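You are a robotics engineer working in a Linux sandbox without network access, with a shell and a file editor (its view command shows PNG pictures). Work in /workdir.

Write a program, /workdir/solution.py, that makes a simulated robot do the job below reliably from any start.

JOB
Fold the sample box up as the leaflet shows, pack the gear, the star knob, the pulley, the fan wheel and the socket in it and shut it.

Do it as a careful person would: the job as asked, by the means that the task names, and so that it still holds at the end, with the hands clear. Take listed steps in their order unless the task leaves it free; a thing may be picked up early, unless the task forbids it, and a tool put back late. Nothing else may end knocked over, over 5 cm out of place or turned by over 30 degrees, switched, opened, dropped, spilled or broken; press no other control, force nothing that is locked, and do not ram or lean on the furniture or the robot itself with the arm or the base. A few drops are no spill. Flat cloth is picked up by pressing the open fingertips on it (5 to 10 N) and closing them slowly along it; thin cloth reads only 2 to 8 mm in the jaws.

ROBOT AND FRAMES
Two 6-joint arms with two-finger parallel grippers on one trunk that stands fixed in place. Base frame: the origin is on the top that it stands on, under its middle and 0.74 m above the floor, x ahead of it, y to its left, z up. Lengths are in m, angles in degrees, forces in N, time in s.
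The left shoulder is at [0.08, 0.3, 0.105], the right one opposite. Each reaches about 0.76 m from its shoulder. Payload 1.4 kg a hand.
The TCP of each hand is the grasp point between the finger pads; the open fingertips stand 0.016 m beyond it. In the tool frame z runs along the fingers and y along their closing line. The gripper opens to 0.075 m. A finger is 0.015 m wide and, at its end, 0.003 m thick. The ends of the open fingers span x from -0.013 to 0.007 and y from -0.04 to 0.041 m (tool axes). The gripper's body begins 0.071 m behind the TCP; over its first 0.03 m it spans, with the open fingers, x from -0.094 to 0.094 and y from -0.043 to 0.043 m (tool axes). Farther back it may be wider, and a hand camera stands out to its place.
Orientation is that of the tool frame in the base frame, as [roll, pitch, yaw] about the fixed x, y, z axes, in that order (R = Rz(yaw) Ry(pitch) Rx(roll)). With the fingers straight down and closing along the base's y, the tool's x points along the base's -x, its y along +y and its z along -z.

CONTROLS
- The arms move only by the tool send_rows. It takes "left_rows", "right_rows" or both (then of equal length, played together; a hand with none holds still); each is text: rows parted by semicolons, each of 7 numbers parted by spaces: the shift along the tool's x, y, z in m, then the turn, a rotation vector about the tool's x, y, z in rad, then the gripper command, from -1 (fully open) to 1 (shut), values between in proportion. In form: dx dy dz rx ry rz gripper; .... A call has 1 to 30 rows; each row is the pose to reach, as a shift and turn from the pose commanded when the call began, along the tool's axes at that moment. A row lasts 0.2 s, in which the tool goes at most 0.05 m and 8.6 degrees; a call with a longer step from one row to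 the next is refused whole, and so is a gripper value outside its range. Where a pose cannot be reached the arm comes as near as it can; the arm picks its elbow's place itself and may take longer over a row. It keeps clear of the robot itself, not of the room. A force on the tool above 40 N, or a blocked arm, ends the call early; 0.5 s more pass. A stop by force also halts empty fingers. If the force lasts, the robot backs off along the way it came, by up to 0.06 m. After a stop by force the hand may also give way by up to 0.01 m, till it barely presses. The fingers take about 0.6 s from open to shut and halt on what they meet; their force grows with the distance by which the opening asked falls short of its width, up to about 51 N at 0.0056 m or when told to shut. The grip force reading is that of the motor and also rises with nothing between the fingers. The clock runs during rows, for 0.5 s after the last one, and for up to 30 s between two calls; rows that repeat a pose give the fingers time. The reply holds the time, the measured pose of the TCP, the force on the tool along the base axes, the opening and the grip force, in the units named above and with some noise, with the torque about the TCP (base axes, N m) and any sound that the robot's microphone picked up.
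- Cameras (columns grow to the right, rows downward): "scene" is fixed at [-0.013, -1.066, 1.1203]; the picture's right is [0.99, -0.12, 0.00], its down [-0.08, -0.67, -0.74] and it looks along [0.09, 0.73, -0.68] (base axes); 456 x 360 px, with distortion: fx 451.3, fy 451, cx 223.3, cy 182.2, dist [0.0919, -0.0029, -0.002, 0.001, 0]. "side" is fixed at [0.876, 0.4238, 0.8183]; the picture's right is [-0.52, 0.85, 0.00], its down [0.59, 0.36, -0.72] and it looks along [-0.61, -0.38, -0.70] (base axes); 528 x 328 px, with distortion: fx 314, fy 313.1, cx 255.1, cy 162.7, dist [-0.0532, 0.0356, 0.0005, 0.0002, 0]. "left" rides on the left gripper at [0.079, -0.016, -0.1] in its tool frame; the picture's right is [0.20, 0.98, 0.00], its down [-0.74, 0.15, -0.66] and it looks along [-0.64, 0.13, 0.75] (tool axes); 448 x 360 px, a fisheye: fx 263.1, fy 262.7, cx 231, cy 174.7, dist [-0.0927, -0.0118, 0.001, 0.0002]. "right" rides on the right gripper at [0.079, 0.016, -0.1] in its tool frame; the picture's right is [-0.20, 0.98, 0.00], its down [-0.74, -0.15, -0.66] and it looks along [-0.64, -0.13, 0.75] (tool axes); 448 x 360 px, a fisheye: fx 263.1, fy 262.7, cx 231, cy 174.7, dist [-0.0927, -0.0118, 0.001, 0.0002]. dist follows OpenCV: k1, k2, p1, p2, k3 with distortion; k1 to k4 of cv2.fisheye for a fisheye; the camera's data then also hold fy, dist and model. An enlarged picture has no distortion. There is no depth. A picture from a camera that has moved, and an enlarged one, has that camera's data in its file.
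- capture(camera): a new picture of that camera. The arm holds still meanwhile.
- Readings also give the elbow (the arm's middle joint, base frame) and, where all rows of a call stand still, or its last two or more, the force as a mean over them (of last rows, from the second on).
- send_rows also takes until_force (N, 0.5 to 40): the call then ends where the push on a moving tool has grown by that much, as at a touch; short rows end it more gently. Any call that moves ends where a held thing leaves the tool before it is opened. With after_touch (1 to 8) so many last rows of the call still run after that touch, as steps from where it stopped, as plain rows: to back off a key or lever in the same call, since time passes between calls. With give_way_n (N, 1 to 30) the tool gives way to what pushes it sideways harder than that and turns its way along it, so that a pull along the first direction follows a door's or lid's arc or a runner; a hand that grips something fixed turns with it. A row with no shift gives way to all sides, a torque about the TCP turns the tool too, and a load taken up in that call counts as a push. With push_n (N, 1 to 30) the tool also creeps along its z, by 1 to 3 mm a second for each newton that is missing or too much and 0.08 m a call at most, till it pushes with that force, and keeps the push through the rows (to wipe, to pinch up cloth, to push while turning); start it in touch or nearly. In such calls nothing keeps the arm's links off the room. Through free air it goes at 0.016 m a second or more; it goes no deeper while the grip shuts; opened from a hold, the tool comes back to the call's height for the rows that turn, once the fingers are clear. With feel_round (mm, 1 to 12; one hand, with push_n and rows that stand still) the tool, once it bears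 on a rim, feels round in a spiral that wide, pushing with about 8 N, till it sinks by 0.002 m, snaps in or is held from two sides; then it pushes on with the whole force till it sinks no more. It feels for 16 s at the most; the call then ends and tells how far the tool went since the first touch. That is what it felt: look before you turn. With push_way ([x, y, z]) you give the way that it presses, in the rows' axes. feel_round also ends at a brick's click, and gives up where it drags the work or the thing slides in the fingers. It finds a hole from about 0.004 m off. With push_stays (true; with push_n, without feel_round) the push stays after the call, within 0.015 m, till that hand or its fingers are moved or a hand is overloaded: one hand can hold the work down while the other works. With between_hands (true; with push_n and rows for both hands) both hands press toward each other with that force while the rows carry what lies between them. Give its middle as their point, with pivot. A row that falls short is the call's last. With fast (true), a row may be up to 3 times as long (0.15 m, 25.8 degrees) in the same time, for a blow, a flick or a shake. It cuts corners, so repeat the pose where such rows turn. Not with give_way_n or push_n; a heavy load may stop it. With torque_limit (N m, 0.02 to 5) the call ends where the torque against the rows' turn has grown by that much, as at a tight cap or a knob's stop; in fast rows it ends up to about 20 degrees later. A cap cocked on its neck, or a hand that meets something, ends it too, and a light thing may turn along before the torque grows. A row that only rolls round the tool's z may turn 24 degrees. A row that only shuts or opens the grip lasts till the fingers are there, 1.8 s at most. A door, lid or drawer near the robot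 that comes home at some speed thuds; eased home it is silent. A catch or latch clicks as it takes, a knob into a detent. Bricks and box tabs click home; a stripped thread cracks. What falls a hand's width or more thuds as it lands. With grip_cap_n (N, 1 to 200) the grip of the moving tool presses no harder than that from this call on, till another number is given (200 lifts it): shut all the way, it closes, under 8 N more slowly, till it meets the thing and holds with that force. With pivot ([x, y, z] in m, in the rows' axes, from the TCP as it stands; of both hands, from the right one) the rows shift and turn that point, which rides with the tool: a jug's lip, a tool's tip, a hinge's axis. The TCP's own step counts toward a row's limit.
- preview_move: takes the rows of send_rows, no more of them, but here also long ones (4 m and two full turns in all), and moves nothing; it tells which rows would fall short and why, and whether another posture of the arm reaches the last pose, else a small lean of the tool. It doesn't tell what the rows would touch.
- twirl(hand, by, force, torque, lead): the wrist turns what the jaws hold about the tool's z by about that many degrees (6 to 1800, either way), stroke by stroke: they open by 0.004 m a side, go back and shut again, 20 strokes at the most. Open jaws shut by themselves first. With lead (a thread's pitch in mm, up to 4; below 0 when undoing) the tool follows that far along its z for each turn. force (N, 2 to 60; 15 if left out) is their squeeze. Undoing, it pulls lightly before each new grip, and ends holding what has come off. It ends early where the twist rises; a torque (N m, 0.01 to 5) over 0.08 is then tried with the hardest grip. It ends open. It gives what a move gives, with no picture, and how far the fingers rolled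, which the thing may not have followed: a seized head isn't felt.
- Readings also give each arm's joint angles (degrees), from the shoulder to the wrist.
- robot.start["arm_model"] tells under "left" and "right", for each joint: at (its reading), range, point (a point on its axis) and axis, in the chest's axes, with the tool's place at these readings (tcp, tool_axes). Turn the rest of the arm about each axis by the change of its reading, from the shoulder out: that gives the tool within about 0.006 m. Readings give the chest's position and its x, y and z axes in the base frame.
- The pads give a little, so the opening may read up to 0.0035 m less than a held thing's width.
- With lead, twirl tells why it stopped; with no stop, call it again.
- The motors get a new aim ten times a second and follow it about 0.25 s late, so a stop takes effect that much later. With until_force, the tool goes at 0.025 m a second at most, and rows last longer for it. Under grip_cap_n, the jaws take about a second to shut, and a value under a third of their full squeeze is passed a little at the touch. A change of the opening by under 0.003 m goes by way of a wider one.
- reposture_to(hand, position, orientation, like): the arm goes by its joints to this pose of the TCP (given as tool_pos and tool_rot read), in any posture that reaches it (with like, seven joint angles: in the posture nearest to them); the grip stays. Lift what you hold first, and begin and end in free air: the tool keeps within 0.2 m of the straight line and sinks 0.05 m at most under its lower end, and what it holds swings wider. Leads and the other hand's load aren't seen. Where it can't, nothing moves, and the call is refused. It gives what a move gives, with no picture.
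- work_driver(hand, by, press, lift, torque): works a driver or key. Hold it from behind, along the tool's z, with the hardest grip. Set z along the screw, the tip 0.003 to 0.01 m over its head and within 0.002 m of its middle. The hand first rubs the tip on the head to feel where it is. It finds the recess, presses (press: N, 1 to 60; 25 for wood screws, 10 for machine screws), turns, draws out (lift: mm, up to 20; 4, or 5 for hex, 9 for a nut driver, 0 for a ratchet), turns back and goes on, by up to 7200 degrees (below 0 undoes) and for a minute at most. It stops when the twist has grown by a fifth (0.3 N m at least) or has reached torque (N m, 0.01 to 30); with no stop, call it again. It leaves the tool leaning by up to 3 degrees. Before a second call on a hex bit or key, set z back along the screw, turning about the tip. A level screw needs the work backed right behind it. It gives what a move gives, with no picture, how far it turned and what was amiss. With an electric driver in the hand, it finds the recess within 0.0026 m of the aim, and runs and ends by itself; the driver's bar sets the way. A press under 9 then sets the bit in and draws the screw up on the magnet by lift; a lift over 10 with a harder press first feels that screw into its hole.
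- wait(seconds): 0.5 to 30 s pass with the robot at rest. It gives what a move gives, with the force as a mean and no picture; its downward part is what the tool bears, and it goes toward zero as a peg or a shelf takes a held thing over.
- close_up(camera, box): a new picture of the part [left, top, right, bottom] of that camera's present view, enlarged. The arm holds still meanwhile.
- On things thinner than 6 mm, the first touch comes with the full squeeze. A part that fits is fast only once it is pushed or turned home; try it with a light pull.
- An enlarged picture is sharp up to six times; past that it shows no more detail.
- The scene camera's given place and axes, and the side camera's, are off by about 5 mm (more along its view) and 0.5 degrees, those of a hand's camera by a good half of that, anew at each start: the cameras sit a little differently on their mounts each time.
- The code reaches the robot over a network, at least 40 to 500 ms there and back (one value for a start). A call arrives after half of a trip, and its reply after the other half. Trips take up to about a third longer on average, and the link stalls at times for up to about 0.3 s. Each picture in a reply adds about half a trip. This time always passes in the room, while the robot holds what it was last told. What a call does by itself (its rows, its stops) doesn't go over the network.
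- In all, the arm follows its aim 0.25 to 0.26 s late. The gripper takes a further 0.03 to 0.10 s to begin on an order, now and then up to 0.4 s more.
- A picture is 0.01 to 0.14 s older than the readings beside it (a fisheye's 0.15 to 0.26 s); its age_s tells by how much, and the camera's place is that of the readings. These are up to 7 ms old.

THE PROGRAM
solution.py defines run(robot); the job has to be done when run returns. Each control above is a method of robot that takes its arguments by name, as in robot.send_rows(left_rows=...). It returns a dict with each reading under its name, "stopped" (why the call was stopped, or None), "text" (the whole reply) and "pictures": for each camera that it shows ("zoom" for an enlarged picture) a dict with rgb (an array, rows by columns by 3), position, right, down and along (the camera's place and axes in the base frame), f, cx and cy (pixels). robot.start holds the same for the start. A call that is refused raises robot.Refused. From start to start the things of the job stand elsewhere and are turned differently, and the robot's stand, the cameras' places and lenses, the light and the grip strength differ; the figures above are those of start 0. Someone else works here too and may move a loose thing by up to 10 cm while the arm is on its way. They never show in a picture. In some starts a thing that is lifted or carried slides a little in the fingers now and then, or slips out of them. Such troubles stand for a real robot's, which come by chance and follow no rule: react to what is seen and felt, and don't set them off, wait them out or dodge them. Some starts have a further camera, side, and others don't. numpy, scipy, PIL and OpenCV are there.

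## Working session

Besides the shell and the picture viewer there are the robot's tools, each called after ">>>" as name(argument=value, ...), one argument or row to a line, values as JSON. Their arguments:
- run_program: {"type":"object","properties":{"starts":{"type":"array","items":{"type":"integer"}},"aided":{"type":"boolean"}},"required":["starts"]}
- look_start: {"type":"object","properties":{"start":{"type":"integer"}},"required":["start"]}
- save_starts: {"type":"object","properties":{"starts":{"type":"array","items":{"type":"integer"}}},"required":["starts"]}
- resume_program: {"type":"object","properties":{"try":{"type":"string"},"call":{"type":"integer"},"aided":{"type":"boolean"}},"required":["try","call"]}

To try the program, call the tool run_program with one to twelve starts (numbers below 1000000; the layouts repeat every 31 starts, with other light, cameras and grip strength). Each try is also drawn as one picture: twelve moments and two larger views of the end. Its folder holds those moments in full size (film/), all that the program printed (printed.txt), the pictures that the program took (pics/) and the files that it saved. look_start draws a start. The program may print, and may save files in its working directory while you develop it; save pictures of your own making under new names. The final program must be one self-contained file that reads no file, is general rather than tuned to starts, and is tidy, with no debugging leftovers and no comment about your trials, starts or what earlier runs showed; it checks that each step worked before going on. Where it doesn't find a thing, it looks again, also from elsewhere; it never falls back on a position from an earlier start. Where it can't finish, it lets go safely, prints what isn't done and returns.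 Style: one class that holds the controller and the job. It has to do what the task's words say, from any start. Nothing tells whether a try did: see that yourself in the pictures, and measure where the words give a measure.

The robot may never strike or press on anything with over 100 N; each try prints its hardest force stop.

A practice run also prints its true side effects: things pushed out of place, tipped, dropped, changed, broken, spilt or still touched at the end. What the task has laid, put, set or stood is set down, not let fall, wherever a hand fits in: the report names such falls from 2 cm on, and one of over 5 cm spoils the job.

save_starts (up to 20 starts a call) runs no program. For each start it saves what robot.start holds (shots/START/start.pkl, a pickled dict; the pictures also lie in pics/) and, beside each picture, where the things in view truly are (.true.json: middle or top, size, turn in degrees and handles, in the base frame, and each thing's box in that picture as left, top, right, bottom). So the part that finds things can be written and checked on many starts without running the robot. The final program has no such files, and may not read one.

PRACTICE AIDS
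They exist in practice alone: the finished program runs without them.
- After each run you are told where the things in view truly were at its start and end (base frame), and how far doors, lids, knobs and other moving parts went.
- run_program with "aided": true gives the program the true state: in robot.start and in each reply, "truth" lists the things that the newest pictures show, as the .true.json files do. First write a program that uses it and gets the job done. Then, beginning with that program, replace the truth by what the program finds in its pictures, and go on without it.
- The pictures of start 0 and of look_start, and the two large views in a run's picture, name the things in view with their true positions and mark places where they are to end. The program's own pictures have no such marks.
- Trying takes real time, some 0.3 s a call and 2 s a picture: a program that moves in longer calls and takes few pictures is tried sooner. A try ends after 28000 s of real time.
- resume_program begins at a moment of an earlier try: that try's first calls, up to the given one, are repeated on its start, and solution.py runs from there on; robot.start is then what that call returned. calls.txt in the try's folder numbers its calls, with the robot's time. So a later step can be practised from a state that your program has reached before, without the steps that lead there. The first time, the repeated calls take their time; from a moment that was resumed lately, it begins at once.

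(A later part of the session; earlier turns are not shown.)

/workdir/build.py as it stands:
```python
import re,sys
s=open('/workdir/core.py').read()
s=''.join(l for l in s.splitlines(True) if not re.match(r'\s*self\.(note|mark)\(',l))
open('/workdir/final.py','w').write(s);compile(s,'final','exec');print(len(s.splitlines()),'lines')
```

```bash
cd /workdir
for s in 2 23; do echo "=== $s"; sed -n '/MARK.*pack the fan wheel/,$p' runs/059_start$s/dev.txt | cut -c1-150 | head -64; done
```

```text
=== 2
== MARK 694 pack the fan wheel t=1126 cpu=54
  plan bw m1.06: l (np.float64(185.26410676449183), 12) 
697 look  | err box [2.0 -0.2] -0.0 lbe+3 share 0.86 cpu 0.1
698 spot socket True s [1.5 0.8] yaw 4 in box [259 167] z [0.008, 0.026] tilt 0
701 picked l at [260 164 13.8] lag [1.0 3.0 -2.0] F [-0.6 0.2 0.5] w 27.8 
706 look  | err box [2.1 -0.4] -0.3  share 0.88 cpu 0.1
708 put l at [0.4 -1.3 10.8] lag [-0.4 3.3 -3.5] F [-0.5 -1.9 0.7] w 27.8 
711 spot socket True s [3.6 0.5] yaw -6 in box [2.3 -0.8] z [0.003, 0.021] tilt 0
714 look  | err box [2.2 -0.4] -0.4  share 0.89 cpu 0.3
== MARK 714 pack the socket t=1150 cpu=55
714 station [312 -27] 40 does 0 merit 1.00 
714 station [310 -25] 0 does 1 merit 0.61 
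  plan  m0.41: r ('front wall', -30, 1, 0) 
719 look  | err box [2.3 -1.0] -0.3  share 0.88 cpu 0.1
722 pinch r at [30 -76 23] lag [-0.4 1.8 1.3] F [-4.3 0.0 -0.4] w 8.9 
728 look moved [-3.3 -0.1] 1  | err box [1.5 -0.2] -0.5  share 0.88 cpu 0.1
  plan bw l lf m0.90: l (-1, 15, 0) | r (-1, 0, 0) [0.0 -72]
732 look  | err box [1.6 1.2] -0.4  share 0.86 cpu 0.1
737 look  | err box [1.9 2.0] -0.2  share 0.86 cpu 0.1
  holder r z 46.0 lean 45 F [-0.6 -0.6 11.9]
739 rise l at [0.6 94 166] lag [-0.6 2.4 -1.8] F [2.7 1.3 -1.8] w 0.2 moved [-1.8 -2.1] 0 l=4
746 relax l at [0.1 59 51] lag [-0.1 3.2 -2.2] F [-0.5 -0.8 1.9] w 45.9 moved [-2.4 -6.9] 0 bw=90 lbe=90 l=58
750 look moved [-2.4 -6.9] 0 rbe=90 | err box [1.9 -0.0] -0.2 lbe-3 rbe-6 share 0.89 cpu 2.1
752 touch r at [-0.3 -55 112] lag [0.3 1.5 0.3] F [0.3 -0.4 1.5] w 30.3 
754 tuck -3.1 r at [-0.7 -53 107] lag [0.7 0.6 1.8] F [1.2 -1.6 1.1] w 30.3 lf=80
756 tuck -2.2 r at [-1.1 -46 96] lag [1.1 -2.3 0.1] F [1.1 -1.2 1.7] w 30.3 bw=87 l=65 lf=98
758 tuck -1.1 r at [-1.1 -43 87] lag [1.1 -3.4 -1.8] F [-0.1 -2.2 1.3] w 30.1 bw=84 l=72 lf=105
760 tuck 0.9 r at [-1.3 -41 81] lag [1.3 -4.3 -2.4] F [3.7 0.2 2.2] w 30.2 moved [-1.9 5.4] 0 l=74 lf=102
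762 tuck 1.0 r at [-0.7 -43 72] lag [0.7 -4.4 -3.1] F [0.3 -1.3 2.0] w 30.2 moved [-1.9 6.4] 0 l=78
764 tuck 1.3 r at [-0.7 -46 61] lag [0.7 -3.4 -2.0] F [0.7 -0.2 1.5] w 30.1 moved [-1.9 6.7] 0 bw=86 l=83 lf=97
766 free r at [-0.6 -119 118] lag [0.6 1.4 1.3] F [0.5 1.0 -1.7] w 0.0 moved [-1.6 5.3] 0 l=74 lf=75
769 look moved [-1.6 5.3] 0  | err box [1.5 -0.1] -0.3 rbe-7 lf+4 share 0.90 cpu 1.6
771 touch r at [-0.5 -58 86] lag [0.5 0.2 -0.1] F [2.5 -0.3 1.7] w 29.9 
773 tuck 1.4 r at [-0.1 -58 83] lag [0.1 0.0 0.2] F [0.3 -0.6 1.0] w 30.2 
775 tuck 1.4 r at [-0.6 -49 82] lag [0.6 -0.8 2.0] F [-1.1 -2.7 -0.7] w 30.2 lf=92
777 tuck 1.4 r at [-0.9 -44 82] lag [0.9 -1.1 3.4] F [2.0 -0.8 0.4] w 30.2 lf=106
779 tuck 1.3 r at [-0.5 -43 76] lag [0.5 -2.4 1.6] F [-3.6 -2.4 0.4] w 30.3 l=76
781 tuck 1.7 r at [-0.6 -43 70] lag [0.6 -3.9 -1.7] F [0.1 -0.4 1.9] w 30.3 moved [-1.7 2.8] 0 l=78
783 tuck 2.3 r at [-0.7 -45 60] lag [0.7 -3.9 -1.6] F [0.1 -1.0 2.4] w 30.3 moved [-1.7 3.1] 0 l=82
785 free r at [-0.4 -119 119] lag [0.4 1.1 0.4] F [-1.5 0.1 0.3] w 0.0 moved [-1.9 2.6] 0 l=75 lf=75
788 look moved [-1.9 2.6] 0  | err box [1.9 0.1] -0.1 rbe-7 share 0.91 cpu 0.8
793 look moved [-2.4 -4.6] 1 bw=66 lbe=88 l=55 rbe=87 | err box [1.7 0.7] -0.1 rbe-7 share 0.82 cpu 1.7
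Trying again to shut the lid: the flap has not gone in.
796 station [307 -26] 1 does 1 merit 1.00 
  plan bw l lf m0.98: l (-1, 0, 0) | r (-1, 0, 0) [0.0 -72]
806 look moved [-1.7 -1.9] 0 l=47 | err box [1.2 0.8] -0.2 l+6 rbe-6 share 0.44 cpu 0.6
817 look bw=51 | err box [1.5 1.3] -0.4 bw+15 l+6 rbe-6 share 0.38 cpu 0.6
  holder r z 46.1 lean 45 F [2.0 -0.6 12.2]
819 rise l at [0.6 75 44] lag [-0.6 4.9 -4.9] F [0.0 7.0 2.2] w 0.0 bw=90 lbe=90 rbe=90
825 relax l at [0.9 59 47] lag [-0.9 1.6 0.5] F [-1.7 1.1 1.3] w 45.6 moved [-2.0 -5.2] 1 bw=85 l=71
829 look moved [-1.7 -5.2] 1  | err box [1.2 0.3] -0.1 rbe-7 share 0.86 cpu 1.2
831 touch r at [-1.1 -57 93] lag [1.1 1.1 0.7] F [0.4 -1.0 0.6] w 30.0 
833 tuck -1.6 r at [-1.3 -58 90] lag [1.3 -0.4 0.9] F [0.2 0.3 0.8] w 30.0 
835 tuck -1.1 r at [-1.9 -50 86] lag [1.9 -1.2 1.5] F [0.4 -0.5 1.4] w 30.0 l=73 lf=91
837 tuck -0.5 r at [-1.9 -43 84] lag [1.9 -2.9 0.5] F [-1.1 -2.4 1.4] w 29.9 lf=105
839 tuck -0.5 r at [-1.9 -43 78] lag [1.9 -3.5 -0.5] F [-1.8 -0.3 1.7] w 30.1 moved [-1.8 2.7] 0 l=75
841 tuck 0.3 r at [-2.1 -44 70] lag [2.1 -4.0 -1.5] F [-0.5 -0.7 1.8] w 30.1 moved [-2.1 3.4] -0 l=79
843 tuck 0.9 r at [-2.4 -46 59] lag [2.4 -3.6 -1.0] F [0.2 -0.6 2.8] w 30.2 moved [-2.1 4.0] -0 l=83 lf=103
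845 free r at [-1.4 -120 118] lag [1.4 2.0 1.9] F [-2.6 1.0 -2.8] w 0.0 moved [-2.0 2.9] -0 l=75 lf=75
848 look moved [-2.0 2.9] -0  | err box [1.8 -0.1] 0.0 rbe-6 lf+3 share 0.91 cpu 0.9
850 touch r at [-1.5 -58 85] lag [1.5 0.3 -0.9] F [-0.2 -0.9 1.2] w 29.9 
852 tuck 0.9 r at [-1.4 -59 82] lag [1.4 -0.3 -0.5] F [0.1 -0.0 1.3] w 29.9 
854 tuck 0.9 r at [-2.8 -51 82] lag [2.8 -0.1 1.7] F [-1.4 -1.0 -0.4] w 29.9 lf=89
856 tuck 0.9 r at [-2.3 -45 84] lag [2.3 -0.5 0.7] F [-5.5 -1.4 -2.1] w 30.0 lf=101
=== 23
== MARK 556 pack the fan wheel t=1100 cpu=95
  plan bw m1.22: l (np.float64(254.36520312635065), 12) 
559 look  | err box [-1.3 0.7] 0.4  share 0.86 cpu 0.1
560 spot socket True s [-2.9 0.7] yaw 16 in box [-25 371] z [0.008, 0.026] tilt 0
563 picked l at [-29 373 11.6] lag [0.5 -0.9 0.1] F [0.2 -0.5 -0.8] w 39.7 
568 look  | err box [-1.3 0.8] 0.4  share 0.81 cpu 0.1
570 put l at [-1.0 2.0 9.2] lag [1.0 -0.0 -2.0] F [1.9 -2.7 5.2] w 39.7 
573 spot socket True s [-0.3 4.5] yaw 5 in box [6.9 3.7] z [0.003, 0.021] tilt 0
576 look  | err box [-1.2 0.8] 0.4  share 0.79 cpu 0.3
== MARK 576 pack the socket t=1130 cpu=96
576 station [282 -32] -1 does 1 merit 1.00 
  plan bw l lf m0.96: l (-1, 0, 0) | r (-1, 0, 0) [0.0 -72]
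581 look  | err box [-1.2 0.6] 0.4  share 0.83 cpu 0.1
586 look  | err box [-1.1 0.4] 0.5  share 0.77 cpu 0.1
  holder r z 31.6 lean 39 F [-0.9 -0.8 -0.4]
588 rise l at [-1.3 95 163] lag [1.3 -0.4 0.7] F [0.6 1.5 0.6] w 0.0 moved [-0.1 -3.9] -0 l=4
595 relax l at [-1.1 59 48] lag [1.1 2.0 -0.4] F [-3.7 0.9 3.2] w 45.8 moved [0.2 -10.5] -1 bw=90 l=63 rbe=90
599 look moved [0.2 -3.4] -1 l=69 lf=53 | err box [-1.4 1.2] 0.2 rbe-6 lbe-6 lf-14 share 0.74 cpu 1.2
601 touch r at [-1.0 -70 101] lag [1.0 0.1 -2.2] F [-0.2 -0.7 1.1] w 30.1 
603 tuck 0.8 r at [-1.0 -61 84] lag [1.0 1.5 -1.1] F [-1.0 -0.9 1.1] w 30.1 bw=88 l=74 lf=62
605 tuck 1.7 r at [-1.8 -53 83] lag [1.8 3.0 1.1] F [-0.2 -4.5 -0.7] w 30.5 bw=86 l=77 lf=74
607 tuck 2.6 r at [-2.1 -49 82] lag [2.1 5.4 2.9] F [-1.0 -6.4 -0.2] w 30.6 lf=86
609 tuck 3.1 r at [-2.8 -47 77] lag [2.8 3.2 1.0] F [2.2 -5.9 4.1] w 30.5 l=80 lf=88
611 tuck 3.6 r at [-3.5 -48 72] lag [3.5 2.5 -3.5] F [0.4 -6.7 8.5] w 30.2 
613 tuck 3.6 r at [-4.2 -49 67] lag [4.2 1.4 -7.8] F [0.8 -10.0 14.4] w 30.4 moved [0.6 2.7] -1 lf=90
615 free r at [0.7 -117 122] lag [-0.7 -0.7 -2.7] F [-2.2 1.2 -1.1] w 0.0 lf=87
618 look  | err box [-1.4 1.2] 0.3 rbe-6 lbe-6 lf-40 share 0.71 cpu 0.8
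623 look  | err box [-1.1 1.1] 0.4 lbe-6 rbe-9 lf-39 share 0.77 cpu 1.5
Trying again to shut the lid: the flap has not gone in.
625 station [281 -31] -1 does 1 merit 1.00 
  plan bw l lf m1.01: l (-1, 0, 0) | r (-1, -15, 0) [-0.0 -74]
629 look  | err box [-1.4 0.8] 0.6 lf-39 share 0.73 cpu 0.1
634 look  | err box [-0.8 0.2] 0.2 lf-41 rbe-13 share 0.76 cpu 0.1
  holder r z 46.3 lean 46 F [-0.3 -0.2 10.4]
636 rise l at [-1.4 79 39] lag [1.4 1.0 0.1] F [1.9 5.6 1.2] w 0.0 bw=90 lf=94
642 relax l at [-1.4 64 42] lag [1.4 -3.3 5.1] F [-2.0 -0.2 0.7] w 45.2 moved [-2.4 -55] -1 bw=58 l=49 rbe=87
652 look moved [-2.3 -55] -1  | err box [-1.0 1.6] 0.6 rbe-11 lbe-8 rlw+3 llw-3 share 0.75 cpu 2.9
657 look moved [0.8 -4.6] -0 bw=51 l=47 | err box [-1.2 1.6] 0.1 rlw+5 rbe-10 lbe-7 share 0.79 cpu 1.8
Trying again to shut the lid: the lid has not come over.
659 station [276 -88] -3 does 1 merit 1.00 
  plan bw l lf m0.78: l (-1, 0, 0) | r (-1, 0, 0) [0.0 -72]
663 look lf=56 | err box [-1.3 0.7] 0.2 lf-3 share 0.87 cpu 0.1
668 look  | err box [-0.9 0.4] 0.2 rbe-9 lbe-7 share 0.83 cpu 0.1
  holder r z 43.9 lean 43 F [1.9 -2.0 9.1]
670 rise l at [-1.9 79 38] lag [1.9 1.0 0.8] F [-1.7 4.9 -0.2] w 0.1 bw=90 rbe=90
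676 relax l at [-5.8 90 26] lag [5.8 -30 22] F [-4.3 15.9 3.6] w 45.3 moved [-1.7 -7.1] 1 lbe=111 rbe=111
686 look moved [0.2 -49] -1 bw=62 lbe=90 l=45 rbe=87 | err box [-0.6 0.8] 0.4 rbe-10 lbe-8 share 0.73 cpu 2.8
691 look moved [0.9 -6.1] -0 bw=51 | err box [-0.6 0.9] 0.4 l-12 bw+9 rbe-9 lbe-7 share 0.63 cpu 3.3
Trying again to shut the lid: the lid has not come over.
693 station [273 -142] -3 does 1 merit 0.92 
  plan bw l lf m0.39: l (-1, 0, 0) | r (-1, 0, 25) [25 -72]
697 look  | err box [-0.6 1.0] 0.1 rbe-8 l-3 share 0.80 cpu 0.1
702 look  | err box [-0.6 -1.1] 0.3 lbe-7 rbe-8 share 0.75 cpu 0.2
  holder r z 33.0 lean 39 F [0.6 -0.4 0.8]
704 rise l at [-4.3 77 39] lag [4.3 3.2 -0.4] F [-2.0 3.3 1.2] w 0.0 moved [-0.4 -9.0] 1 bw=80
710 relax l at [-7.0 75 32] lag [7.0 -14.8 15.4] F [0.2 2.7 -0.7] w 45.2 moved [0.8 -23] 5 bw=90 rbe=90
720 look moved [5.3 -50] 3 bw=60 rbe=87 | err box [-0.7 2.1] 0.6 bw+22 rbe-9 l-27 lbe-7 share 0.55 cpu 3.9
725 look moved [-0.0 -6.4] -1 bw=51 | err box [-0.4 2.1] 0.6 l-5 bw+4 rlw+5 rbe-6 lbe-7 share 0.74 cpu 1.7
Trying again to shut the lid: the lid has not come over.
727 station [275 -197] -0 does 1 merit 0.09 
727 station [280 -25] 0 does 1 merit 0.84 
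  plan  m1.03: r ('front wall', 0, 1, 0) 
731 look  | err box [-0.5 -0.0] 0.2 rlw+6 share 0.86 cpu 0.1
734 pinch r at [0.1 -76 26] lag [-0.1 1.6 -3.6] F [1.3 1.3 0.1] w 9.0 iw=90
```

```bash
cd /workdir; ls; wc -l src/*.py; cat src/e_fold.py
```

```text
__pycache__
build.py
cal1.pkl
core.py
core_v2.py
dev.py
devbot.py
ed.py
edges.pkl
final.py
gaps.pkl
mk
mk.sh
mock.py
mont.py
off.py
old
pic.py
pics
pv.py
runs
shots
sight.pkl
sight2.pkl
solution.py
src
src_v1
src_v2
src_v3
src_v4
src_v5
src_v6
src_v7
start0
t10.py
t11.py
t12.py
t13.py
t14.py
t15.py
t16.py
t17.py
t18.py
t19.py
t20.py
t21.py
t22.py
t23.py
t30.py
t31.py
t40.py
t41.py
t42.py
t43.py
t44.py
t45.py
t46.py
t47.py
t48.py
t49.py
t50.py
t51.py
t52.py
t53.py
t54.py
t60.py
t61.py
t62.py
t63.py
t64.py
t65.py
t66.py
t67.py
t68.py
t7.py
t8.py
t9.py
v
vis.py
   358 src/a_geo.py
   345 src/b_see.py
   385 src/c_ctl.py
   225 src/d_look.py
   388 src/e_fold.py
   130 src/f_pack.py
   164 src/g_job.py
  1995 total

    # ------------------------------------------------------------ folding
    # A step first yields its plan, without moving. Resumed with the hands in place, it does the work.

    def swing_room(self, name):
        """The most merit that a plan to swing a panel up can have, as it may catch on the robot's post."""
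        poses = panel_poses({**self.folds, name: 20})
        dots = np.vstack([apply(self.box @ poses[member], DOTS[member]) for member in family(name)])
        return (np.hypot(dots[:, 0], dots[:, 1]).min() - 47) / 15

    def prise(self, name):
        """Lifts a flat panel's edge: one finger presses the card down, the other one nips the edge and rolls up."""
        p = PANELS[name]
        across = cross(p.out, Z)

        def jaws(roll, width, side, along, press=0, shut=False):
            anchor = p.hinge + across * along + p.out * (reach_of(name) - 70) + Z * CARD / 2
            middle = anchor + (p.out * cos(roll) + Z * sin(roll)) * width / 2
            return Way(tool(middle, p.out * sin(roll) - Z * cos(roll), side * across), 0 if shut else width, -press * Z)

        def raised(way, height):
            return way._replace(pose=shifted(way.pose, height * Z))

        options = [Option((28 - top) / 20 + abs(along) / 200, hand,
                          [raised(jaws(0, OPEN, side, along), HOVER), jaws(-3, OPEN, side, along), jaws(top, OPEN, side, along)],
                          (side, along, top))
                   for hand, side, along, top in product(HANDS, (1, -1), (0, 25, -25), (28, 22))]
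        plan = self.alone(options, [self.obstacles(family(name))], {name: 23.0})
        yield plan._replace(merit=min(plan.merit, self.swing_room(name)), mishaps=[{name: angle} for angle in range(0, 34, 3)])
        hand, (side, along, top) = plan.work.hand, plan.work.choice
        self.follow(hand, [raised(jaws(-3.5, OPEN, side, along), 8)])
        for roll, press, shrink in [(13, 20, 3)] + [(top, 28, 9)] * 3:
            self.follow(hand, [raised(jaws(-3.5, OPEN, side, along), 3)], dwell=0)
            self.follow(hand, [raised(jaws(-3.5, OPEN, side, along), 1), raised(jaws(-3.5, OPEN, side, along, 20), 1)], speed=5, dwell=0)
            excess = np.clip(self.reading[f'{hand}_ft_force'][2] - 20, 0, 8)
            self.aim[hand] = self.aim[hand]._replace(width=0)
            self.follow(hand, [raised(jaws(-3.3, 70, side, along, 20 - excess, True), 0.6)], dwell=4, grip_cap_n=11 if roll == top else 13)
            width = self.width(hand)
            self.follow(hand, [jaws(roll / 2, width - shrink / 3, side, along, press, True),
                               jaws(roll, width - shrink, side, along, press, True)], turn=4, dwell=0)
            self.note(f'nip {width:.1f} {self.width(hand):.1f} {self.reading[hand + "_grasp_force"]}')
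            held, slack = self.reading[f'{hand}_grasp_force'] > 3, min(self.width(hand) + 7, OPEN)
            self.aim[hand] = self.aim[hand]._replace(width=slack)
            self.follow(hand, [jaws(roll, slack, side, along, press), raised(jaws(roll, slack, side, along), 3)]
                        + [raised(jaws(roll, OPEN, side, along), 4)] * 2, dwell=0)
            if roll == top and held:
                break
        self.follow(hand, [raised(jaws(top / 2, OPEN, side, along), 30), plan.work.ways[0]], grip_cap_n=200)

    def push_over(self, name, top, seconds):
        """Folds a lifted panel past upright with one fingertip, so that it stays up when let go."""
        p = PANELS[name]
        across, far, start = cross(p.out, Z), reach_of(name), self.folds[name]
        overlap = np.clip(far * sin(start) - 4, 4, 10)

        def finger(angle, side, lean, slant, along, gap=0, load=1):
            def ray(a):
                return p.out * cos(a) + Z * sin(a)
            contact = max(angle, 99 - lean)
            spot = p.hinge + far * ray(angle) + CARD / 2 * ray(angle - 90) - overlap * ray(contact) + (2 + gap) * ray(contact - 90)
            force = crease_moment(name, max(angle, 90)) / (far - overlap) * ray(max(angle, 90) + 90)
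            fingers = -ray(90 - lean) * cos(slant) + across * sin(slant)
            return Way(tool(spot + across * along, fingers, side * across), 0, load * force)

        def above(way):
            return Way(shifted(way.pose, (HOVER - way.pose[2, 3]) * Z))

        options = []
        for grasp in product((1, -1), (12, 24, 2), (0, 18, -18), (0, 22, -22)):
            first = finger(start, *grasp, 10)
            cost = {12: 0, 24: 0.12, 2: 0.5}[grasp[1]] + abs(grasp[2]) / 120 + abs(grasp[3]) / 300
            options += [Option(cost, hand, [above(first), first, finger(80, *grasp), finger(top, *grasp)], grasp) for hand in HANDS]
        middle = np.array([0, 195 if p.parent == 'lid' else 0, 0])
        spots = [(middle - p.out * back + across * along)[:2] for back, along in ((40, 0), (40, 30), (40, -30), (20, 35), (20, -35))]
        rest = sprung_back(top)
        result = {**dict.fromkeys(family(name), -6.0), name: rest}
        plan = self.with_holder(options, [self.obstacles(family(name))], result, spots, [{name: 90}, {name: top}])
        yield plan._replace(merit=min(plan.merit, self.swing_room(name)))
        hand, grasp = plan.work.hand, plan.work.choice
        self.follow(hand, [finger(start, *grasp, 10, 0)], dwell=0)
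        self.follow(hand, [finger(start, *grasp, 0, 0)] + [finger(a, *grasp) for a in np.linspace(start, 95, 9)])
        load, angles = 1, np.linspace(95, top, 9)[1:]
        for stretch in np.split(angles, 2 if top > 120 else 1):
            load = np.clip(load * self.trim(hand), 1, 2)
            self.follow(hand, [finger(a, *grasp, 0, load) for a in stretch])
        self.trim(hand)
        self.note('over', hand)
        self.call('wait', seconds=seconds)
        self.follow(hand, [finger(a, *grasp, 3, 0) for a in np.linspace(top, rest - 20, 6)] + [above(finger(rest - 20, *grasp, 8))])

    def stand_up(self, name, top, seconds):
        return self.prise(name) if self.folds[name] < LIFTED else self.push_over(name, top, seconds)

    def fold_ear(self, name, top, seconds=3):
        """Swings an ear inward, past square, with the edge of the shut fingers."""
        p = PANELS[name]
        swing = np.sign(p.hinge[0] * p.hinge[1])
        start, free, poses = self.folds[name] - 6, sprung_back(top) - 12, {}

        def finger(angle, turn, share, lead, slant, gap=0, load=1):
            if angle not in poses:
                side = self.folds[p.parent] - 7 * sin(min(angle, 90))
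                poses[angle] = panel_poses({**self.folds, p.parent: side, name: angle})[name]
            inward = poses[angle][:3, 2]
            lean = np.interp(angle, [45, 115], [lead, 0])
            T = tool((0, 0, 0), -np.sign(p.hinge[0]) * X * sin(lean) + Y * sin(slant) - Z, heading(turn + swing * share * angle))
            thickness = (apply(T, FINGER_CORNERS) @ inward).max()
            spot = apply(poses[angle], p.hinge * (0.89, 1, 1) + 38 * p.out - (CARD / 2 + thickness + gap) * Z)
            return Way(shifted(T, spot), 0, load * inward * crease_moment(name, angle) / 38)

        def above(way):
            return Way(shifted(way.pose, (HOVER + 8 - way.pose[2, 3]) * Z))

        options = []
        for grasp in product(range(0, 360, 30), (0.5, 1) if 'front' in name else (0, 0.5, 1), (28, 18), (0, 15, -15)):
            ways = [finger(start, *grasp, 12)] + [finger(max(a, start), *grasp) for a in (30, 60, min(top - 20, 100), top)]
            blunt = sum(max(0, -way.pose[:3, 0] @ unit(way.force)) * weight for way, weight in zip(ways, (3, 3, 2, 1, 1)))
            cost = blunt / 12 + (28 - grasp[2]) / 40 + abs(grasp[3]) / 100
            options += [Option(cost, hand, [above(ways[0])] + ways + [above(finger(free, *grasp, 5))], grasp) for hand in HANDS]
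        spots = ((45, 35), (45, 55), (20, 50), (50, 20)) if 'front' in name else ((50, 105), (50, 140), (20, 150), (50, 180))
        spots = [(-np.sign(p.hinge[0]) * x, y) for x, y in spots]
        plan = self.with_holder(options, [self.obstacles([name])], {name: sprung_back(top + 6)}, spots, [{name: 100}])
        yield plan
        hand, grasp = plan.work.hand, plan.work.choice
        poses.clear()
        self.follow(hand, [finger(start, *grasp, 12, 0)] + [finger(a, *grasp) for a in np.linspace(start, top, 16)])
        self.note('over', hand)
        self.call('wait', seconds=seconds)
        self.follow(hand, [finger(a, *grasp, 3, 0) for a in np.linspace(top, free, 6)] + [above(finger(free, *grasp, 5))])

    def slide(self, goal):
        """Takes the box by a wall that stands, lowers the tray if it is tilted and slides it to a pose on the table."""
        walls = [name for name in ('left side', 'right side', 'front wall') if self.folds[name] > 65]
        move, tilt, level = inv(self.box) @ goal, self.folds['floor'], {'floor': 0.0}

        def floor(angle):
            return panel_poses({**self.folds, 'floor': angle})['floor']

        options = []
        for name, along, side, slant, hand in product(walls, (0, 30, -30), (1, -1), (0, 15, -15, 30, -30), HANDS):
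            p = PANELS[name]
            across = cross(p.out, Z)
            middle = p.hinge + across * along + 22 * Z + p.out * (33 * cos(self.folds[name]) - 3.3 * (name == 'front wall'))
            grasp = tool(middle, across * sin(slant) - Z * cos(slant), side * across)
            over = grasp @ pose(p=-55 * Z)
            ways = [Way(T, 36) for T in (floor(tilt) @ over, floor(tilt) @ grasp, grasp, move @ grasp, move @ over)]
            options.append(Option(abs(along) / 300 + abs(slant) / 100, hand, ways, (name, along, side, slant)))
        tray = family('left side') + family('right side') + family('front wall')
        scenes = [self.obstacles(tray + ['floor'])] * 2 + [self.obstacles(tray, level), self.obstacles(tray, level, move)]
        plan = self.alone(options, scenes, {})
        yield plan
        hand, grasp, tilt, wall = plan.work.hand, plan.work.ways[2].pose, self.folds['floor'], plan.work.choice[0]
        straightened = shifted(grasp, -PANELS[wall].out * 33 * cos(self.folds[wall]))
        self.park(OTHER[hand])
        self.follow(hand, [plan.work.ways[0], Way(floor(tilt) @ grasp, 36)])
        self.grip(hand, 0, 25)
        self.note('pinch', hand)
        if self.width(hand) < 0.7:
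            raise Trouble('the wall was missed')
        lowering = [Way(floor(angle) @ grasp) for angle in np.arange(tilt, 0, -6)]
        there = inv(self.box) @ goal @ straightened
        self.follow(hand, lowering + [Way(shifted(grasp, 3 * Z)), Way(shifted(there, 3 * Z)), Way(there)], speed=14, turn=4)
        self.parts, self.box, self.folds['floor'] = self.parts_with_box_at(goal), goal, 0.0
        self.grip(hand, 36, dwell=1)
        self.follow(hand, [Way(straightened @ pose(p=-55 * Z), 36)])

    def at_front(self, route, result):
        """The plan for work on the front wall, with the floor held down. route(side, slant, along) gives the ways."""
        options = []
        for grasp in product((1, -1), (0, 15, 30, 40, -15, -30, -40), self.overhanging(-101, (0, 20, -20, 45, -45))):
            options += [Option(abs(grasp[1]) / 150 + abs(grasp[2]) / 200, hand, route(*grasp), grasp) for hand in HANDS]
        scene = self.obstacles(family('front wall') + ['left front ear', 'right front ear'])
        return self.with_holder(options, [scene], result, [(0, 50), (35, 50), (-35, 50)], [], leans=(15, 30, 42))

    def crease_front(self, top=118):
        """Takes the overhanging inner wall between the jaws and bends it up, so that it will roll over later."""
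        def bending(lean, hook, *grasp, spare=0):
            inner = np.array([0, -114, 3.5 + spare])
            width = max(9, (inner - PANELS['wall top'].hinge - 48.8 * ray(hook)) @ leaning(90, lean + 90) + 1.5 + spare)
            return astride(inner, lean, width, (spare == 0) * (2.5 * sin(hook) * Y - 4 * Z), *grasp)

        def route(*grasp):
            fork, loose = bending(50, 0, *grasp, spare=7), bending(20, 58, *grasp, spare=4)
            bend = [bending(*stage, *grasp) for stage in ((50, 0), (35, 30), (15, 60), (0, 84), (-15, 104), (90 - top, top))]
            return [moved(fork, 50 * Z - 62 * Y), moved(fork, -62 * Y), fork, *bend,
                    bending(0, 84, *grasp, spare=2), loose, moved(loose, 70 * ray(60))]

        plan = self.at_front(route, {'wall top': 55.0, 'inner wall': 3.0})
        yield plan
        hand, ways = plan.work.hand, plan.work.ways
        self.follow(hand, ways[1:3], grip_cap_n=25)
        self.follow(hand, ways[3:-3], speed=8)
        self.note('bend', hand)
        self.follow(hand, ways[-3:])

    def raise_front(self):
        """Pushes the overhanging front wall up against the ears."""
        def lifting(wall, *grasp, gap=0):
            contact = max(wall, 45)
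            inner = PANELS['front wall'].hinge + 45.2 * ray(wall) - 9 * ray(contact) + (4 + gap) * ray(contact - 90)
            return astride(inner, 45, 0, 5.5 * (gap == 0) * ray(contact + 90), *grasp)

        def route(*grasp):
            near, free = lifting(0, *grasp, gap=10), lifting(42, *grasp, gap=8)
            return ([moved(near, (0, y, z)) for y, z in ((-65, 65), (-55, 25), (-18, 0), (0, 0))]
                    + [lifting(wall, *grasp) for wall in np.linspace(0, 96, 8)] + [free, moved(free, 30 * Z - 45 * Y)])

        plan = self.at_front(route, {'front wall': 48.0})
        yield plan
        hand, ways = plan.work.hand, plan.work.ways
        self.follow(hand, ways[1:4])
        self.follow(hand, ways[4:-2], speed=8)
        self.trim(hand, 2)
        self.note('lift', hand)
        self.follow(hand, ways[-2:], speed=12)

    def roll_front(self):
        """One finger holds the front wall upright while the other one rolls the inner wall over. Then its tabs are pressed home."""
        rolled = self.folds['wall top'] + self.folds['inner wall'] > 150

        def jaws(y, z, lean, push, press, *grasp, width=33):
            return astride(np.array([0, y, z]) + leaning(90, lean + 90) * width, lean, width, push * Y - press * Z, *grasp)

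        def route(*grasp):
            stages = [(-142, 54, 45, 0, 0), (-130, 40, 45, 0, 0), (-98, 38, 45, 1.5, 0.5), (-81.5, 37.5, 45, 2.5, 1), (-83.5, 37.5, 30, 1, 2),
                      (-85, 37.5, 15, 0.5, 3), (-86.5, 37.5, 4, 0, 4), (-87, 34, 0, 0, 5), (-86.5, 30, 0, 0.5, 5), (-84, 25, 0, 1, 5)]
            return ([jaws(*stage, *grasp) for stage in ([(-89, 70, 0, 0, 0), (-89, 30, 0, 0, 0)] if rolled else stages)]
                    + [jaws(-80, 15, 0, 1, 3, *grasp, width=29), jaws(-79, 7, 0, 0, 1, *grasp, width=24)])

        plan = self.at_front(route, dict.fromkeys(TRAY, 90.0))
        unrolled = [{'front wall': wall, 'wall top': top, 'inner wall': inner}
                    for wall, top, inner in product((35, 45, 55), (45, 55), (5, 20, 35, 50))]
        yield plan._replace(mishaps=unrolled + [{**plan.result, 'wall top': 72.0, 'inner wall': 106.0}])
        hand, ways, (side, slant, along), clicks = plan.work.hand, plan.work.ways, plan.work.choice, self.clicks
        if not rolled:
            self.follow(hand, ways[1:4], speed=8, grip_cap_n=25)
            self.trim(hand, 2)
            self.note('upright', hand)
            for way in ways[4:-2]:
                self.follow(hand, [way], speed=5, turn=4)
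                self.note('roll', hand)
                if self.tip(hand)[2, 3] > way.pose[2, 3] + 7:
                    raise Trouble('the inner wall is caught on the ears')
        self.follow(hand, ways[-3:], speed=6)
        self.note('down', hand)
        if self.width(hand) > 36:
            raise Trouble('the inner wall has not gone down')
        pinch = shifted(ways[-1].pose, -4.5 * Y)
        for force in (8, 6, 12):
            self.follow(hand, [Way(pinch)], dwell=5, grip_cap_n=50)
            self.note('shut', hand)
            self.grip(hand, 0, force)
            self.note('eased', hand)
            self.follow(hand, [Way(shifted(pinch, -2 * Z), 0, -(8 + force) * Z)], dwell=3)
            self.note('dragged', hand)
            self.follow(hand, [Way(pinch)], dwell=0)
            self.grip(hand, 30)
            if self.clicks > clicks:
                break
            self.follow(hand, [Way(shifted(pinch, 3 * Z), 30)])
        for x in (along, 35, -35):
            press = astride(np.array([0, -72, 48]), 0, 0, -22 * Z, side, slant, x)
            hover = Way(shifted(press.pose, 16 * Z))
            self.follow(hand, [hover._replace(width=self.aim[hand].width), hover, hover])
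            self.follow(hand, [Way(press.pose), press], speed=4, dwell=3)
            self.note('press', hand)
            self.follow(hand, [Way(press.pose), Way(shifted(press.pose, 35 * Z))])
            if self.clicks >= clicks + 2:
                self.locked = set(TRAY)
                return
        raise Trouble('the tabs have not clicked home')

    def fold_back(self, top=92):
        """Holds the back wall down and swings the overhanging tray up against it. The tray stays tilted."""
        def tilted(angle):
            return {'floor': angle, 'back wall': angle}

        def finger(angle, lean, side, slant, along, gap=0):
            contact = max(angle, 90 - lean)
            spot = PANELS['floor'].hinge + 154.5 * ray(angle) - 16 * ray(contact) + (4 + gap) * ray(contact - 90) + along * X
            push = 2.0 * (gap == 0) * ray(contact + 90)
            return Way(tool(spot, leaning(90, lean) * cos(slant) + X * sin(slant), side * X), 0, push)

        options = []
        for grasp in product((62, 52), (1, -1), (0, 15, 30, 42, -15, -30, -42), self.overhanging(-38, (0, 25, -25, 60, -60))):
            first = finger(0, *grasp, 10)
            ways = [Way(shifted(first.pose, 45 * Z - 45 * Y)), first] + [finger(a, *grasp) for a in (30, 60, top)]
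            cost = (62 - grasp[0]) / 50 + abs(grasp[2]) / 150 + abs(grasp[3]) / 200
            options += [Option(cost, hand, ways, grasp) for hand in HANDS]
        tray = [name for name in PANELS if name not in family('back wall')]
        plan = self.with_holder(options, [self.obstacles(tray)], tilted(40.0), [(0, 110)], [tilted(70), tilted(top)],
                                leans=(20, 32, 44), towards=(180, 160, 200, 140, 220, 120, 240))
        yield plan
        hand, grasp = plan.work.hand, plan.work.choice
        self.follow(hand, [Way(shifted(plan.work.ways[1].pose, -30 * Y)), Way(plan.work.ways[1].pose)])
        for angles in ((0, 10, 20, 30), (40, 50, 60), (70, 80, top)):
            self.follow(hand, [finger(a, *grasp) for a in angles], speed=14)
            self.note('lift', hand)
        self.call('wait', seconds=4)
        last = finger(35, *grasp, 10)
        self.follow(hand, [finger(a, *grasp, 1) for a in np.linspace(top, 42, 6)] + [last, Way(last.pose @ pose(p=-45 * Z))], speed=14)

    def shut_lid(self):
        """One hand holds the front wall down while the other one pushes the lid over; then the first one tucks the flap in."""
        back, lid, flap = (self.folds[name] for name in ('back wall', 'lid', 'lid flap'))

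        def on(name, y, gap, *angles):
            T = panel_poses({**self.folds, **lid_folds(*angles)})[name]
            return apply(T, (0, y, -gap)), T[:3, 2]

        def pushing(back, lid, y, width, load, *grasp, gap=0):
            spot, inward = on('lid' if y > 120 else 'back wall', y, 2.5 + gap, back, lid, flap)
            return astride(spot + leaning(90, 30) * width, -60, width, load * inward, *grasp)

        def clasping(lid, push, *grasp):
            wall = np.array([0, 78.3, 33])
            span = wall - on('lid', 158, 0.5, 90, lid, flap)[0]
            return astride(wall, np.degrees(np.arctan2(span[2], span[1])), np.linalg.norm(span), -push * Y - 4.5 * sin(lid) * Z, *grasp)

        def tucking(slope, flap, load, *grasp, gap=0):
            spot, inward = on('lid flap', 288.5, 0.5 + gap, 88, slope - 88, flap)
            return astride(spot + leaning(90, 130) * 30, 40, 30, load * (inward - 0.3 * Z), *grasp)

        fresh = lid < 25
        rising = [(back + t * ((80 if fresh else 90) - back), lid + 6 * t * fresh) for t in np.linspace(0, 1, 5)]
        clasps = [max(angle, min(lid, 68)) for angle in (40, 54, 68)]
        stages = [rising[0], rising[0], rising[2], rising[4], (88, lid), (90, clasps[0]), (90, 68)]

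        def rear_route(*grasp):
            y, load = (240, 1) if fresh else (114, 5)
            first = pushing(back, lid, y, 0, 0, *grasp, gap=15)
            rise = [pushing(*stage, y, 0, load * k / 4, *grasp) for k, stage in enumerate(rising)]
            over = [pushing(84, lid + 6, 200, 0, 1.5, *grasp), pushing(88, lid + 8, 162, 45, 2.4, *grasp)] if fresh else rise[-1:]
            return [Way(first.pose @ pose(p=-40 * Z)), first], rise, over + [clasping(angle, 5, *grasp) for angle in clasps]

        def front_route(*grasp):
            hold = astride(np.array([0, -72.5, 49.5]), 45, 0, -16 * Z, *grasp)
            away = [Way(shifted(hold.pose, d)) for d in (4 * Z, 6 * Z - 45 * Y, 70 * Z - 45 * Y)]
            return [Way(shifted(hold.pose, 30 * Z)), hold], away, astride(np.array([0, -52, 48]), 25, 0, -4 * Z, *grasp)

        rears, fronts = [], []
        for hand, grasp in product(HANDS, product((1, -1), (0, 15, 30, 42, -15, -30, -42), (0, 25, -25))):
            cost = abs(grasp[1]) / 150 + abs(grasp[2]) / 200
            start, rise, over = rear_route(*grasp)
            rears.append(Option(cost, hand, start + rise[2::2] + over[-4:-2] + over[-1:], grasp))
            start, away, press = front_route(*grasp)
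            fronts.append(Option(cost, hand, start + [away[-1], tucking(166, 105, 0, *grasp), press], grasp))
        touched = ['lid', 'back wall', 'lid flap', 'front wall', 'wall top', 'inner wall', 'left front ear', 'right front ear']
        plan = self.paired(self.rate(rears, [self.obstacles(touched, lid_folds(*stage, flap)) for stage in stages]),
                           self.rate(fronts, [self.obstacles(touched)]), lid_folds(88.0, 92.0, 88.0))
        unshut = AJAR + [lid_folds(*angles, flap) for angles in [*product(range(0, 91, 3), [0]), *product(range(45, 86, 8), range(8, 76, 8))]]
        yield plan._replace(mishaps=unshut)
        rear, front = plan.work, plan.hold
        (_, hold), away, press = front_route(*front.choice)
        start, rise, over = rear_route(*rear.choice)
        self.follow(rear.hand, start[1:] + rise, speed=14)
        self.note('rise', rear.hand)
        for way in over + [clasping(68, 0, *rear.choice)]:
            self.follow(rear.hand, [way], speed=10)
        self.note('relax', rear.hand)
        self.holder = None
        self.follow(front.hand, [Way(hold.pose)] + away, speed=14)
        self.folds.update(lid_folds(89.0, max(lid, 65.0), flap))
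        self.look([lid_folds(89.0, max(lid, 65.0), flap)] + unshut)
        if self.folds['back wall'] < 75 or self.folds['lid'] < 45:
            raise Trouble('the lid has not come over')
        for attempt in range(3):
            slope, bend = self.folds['back wall'] + self.folds['lid'], self.folds['lid flap']
            if slope > 167 and bend > 75:
                break
            if attempt == 2 or attempt and slope > 160 and bend < 72:
                raise Trouble('the flap has not gone in')
            leant = 45 * (cos(self.folds['back wall']) - cos(88)) * Y
            self.follow(front.hand, [moved(tucking(slope, bend, 0, *front.choice, gap=gap), leant) for gap in (22, 0)], speed=12)
            self.note('touch', front.hand)
            for stage in ((slope + 1, max(bend, 78), 2), ((slope + 158) / 2, 98, 3.6), (158, 110, 4.2), (161, 112, 4.2), (165, 110, 4), (169, 106, 3.5)):
                yielded = (self.tip(rear.hand) - self.aimed(rear.hand).pose)[1, 3]
                self.follow(front.hand, [moved(tucking(*stage, *front.choice), np.clip(yielded, 0, 14) * Y)], speed=8)
                self.note(f'tuck {yielded:.1f}', front.hand)
            self.follow(front.hand, [Way(self.aimed(front.hand).pose @ pose(p=-30 * Z), 30), away[-1]])
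            self.note('free', front.hand)
            self.folds.update(lid_folds(86.0, 83.0, 91.0))
            self.look([lid_folds(86.0, 83.0, 91.0)] + AJAR)
        self.follow(front.hand, [Way(shifted(press.pose, 45 * Z))])
        self.follow(front.hand, [press], speed=5, dwell=3, until_force=14)
        self.note('press', front.hand)
        self.follow(rear.hand, [Way(self.aimed(rear.hand).pose @ pose(p=-60 * Z), 48)])
        self.follow(front.hand, [Way(shifted(press.pose, 50 * Z))], speed=8)
```

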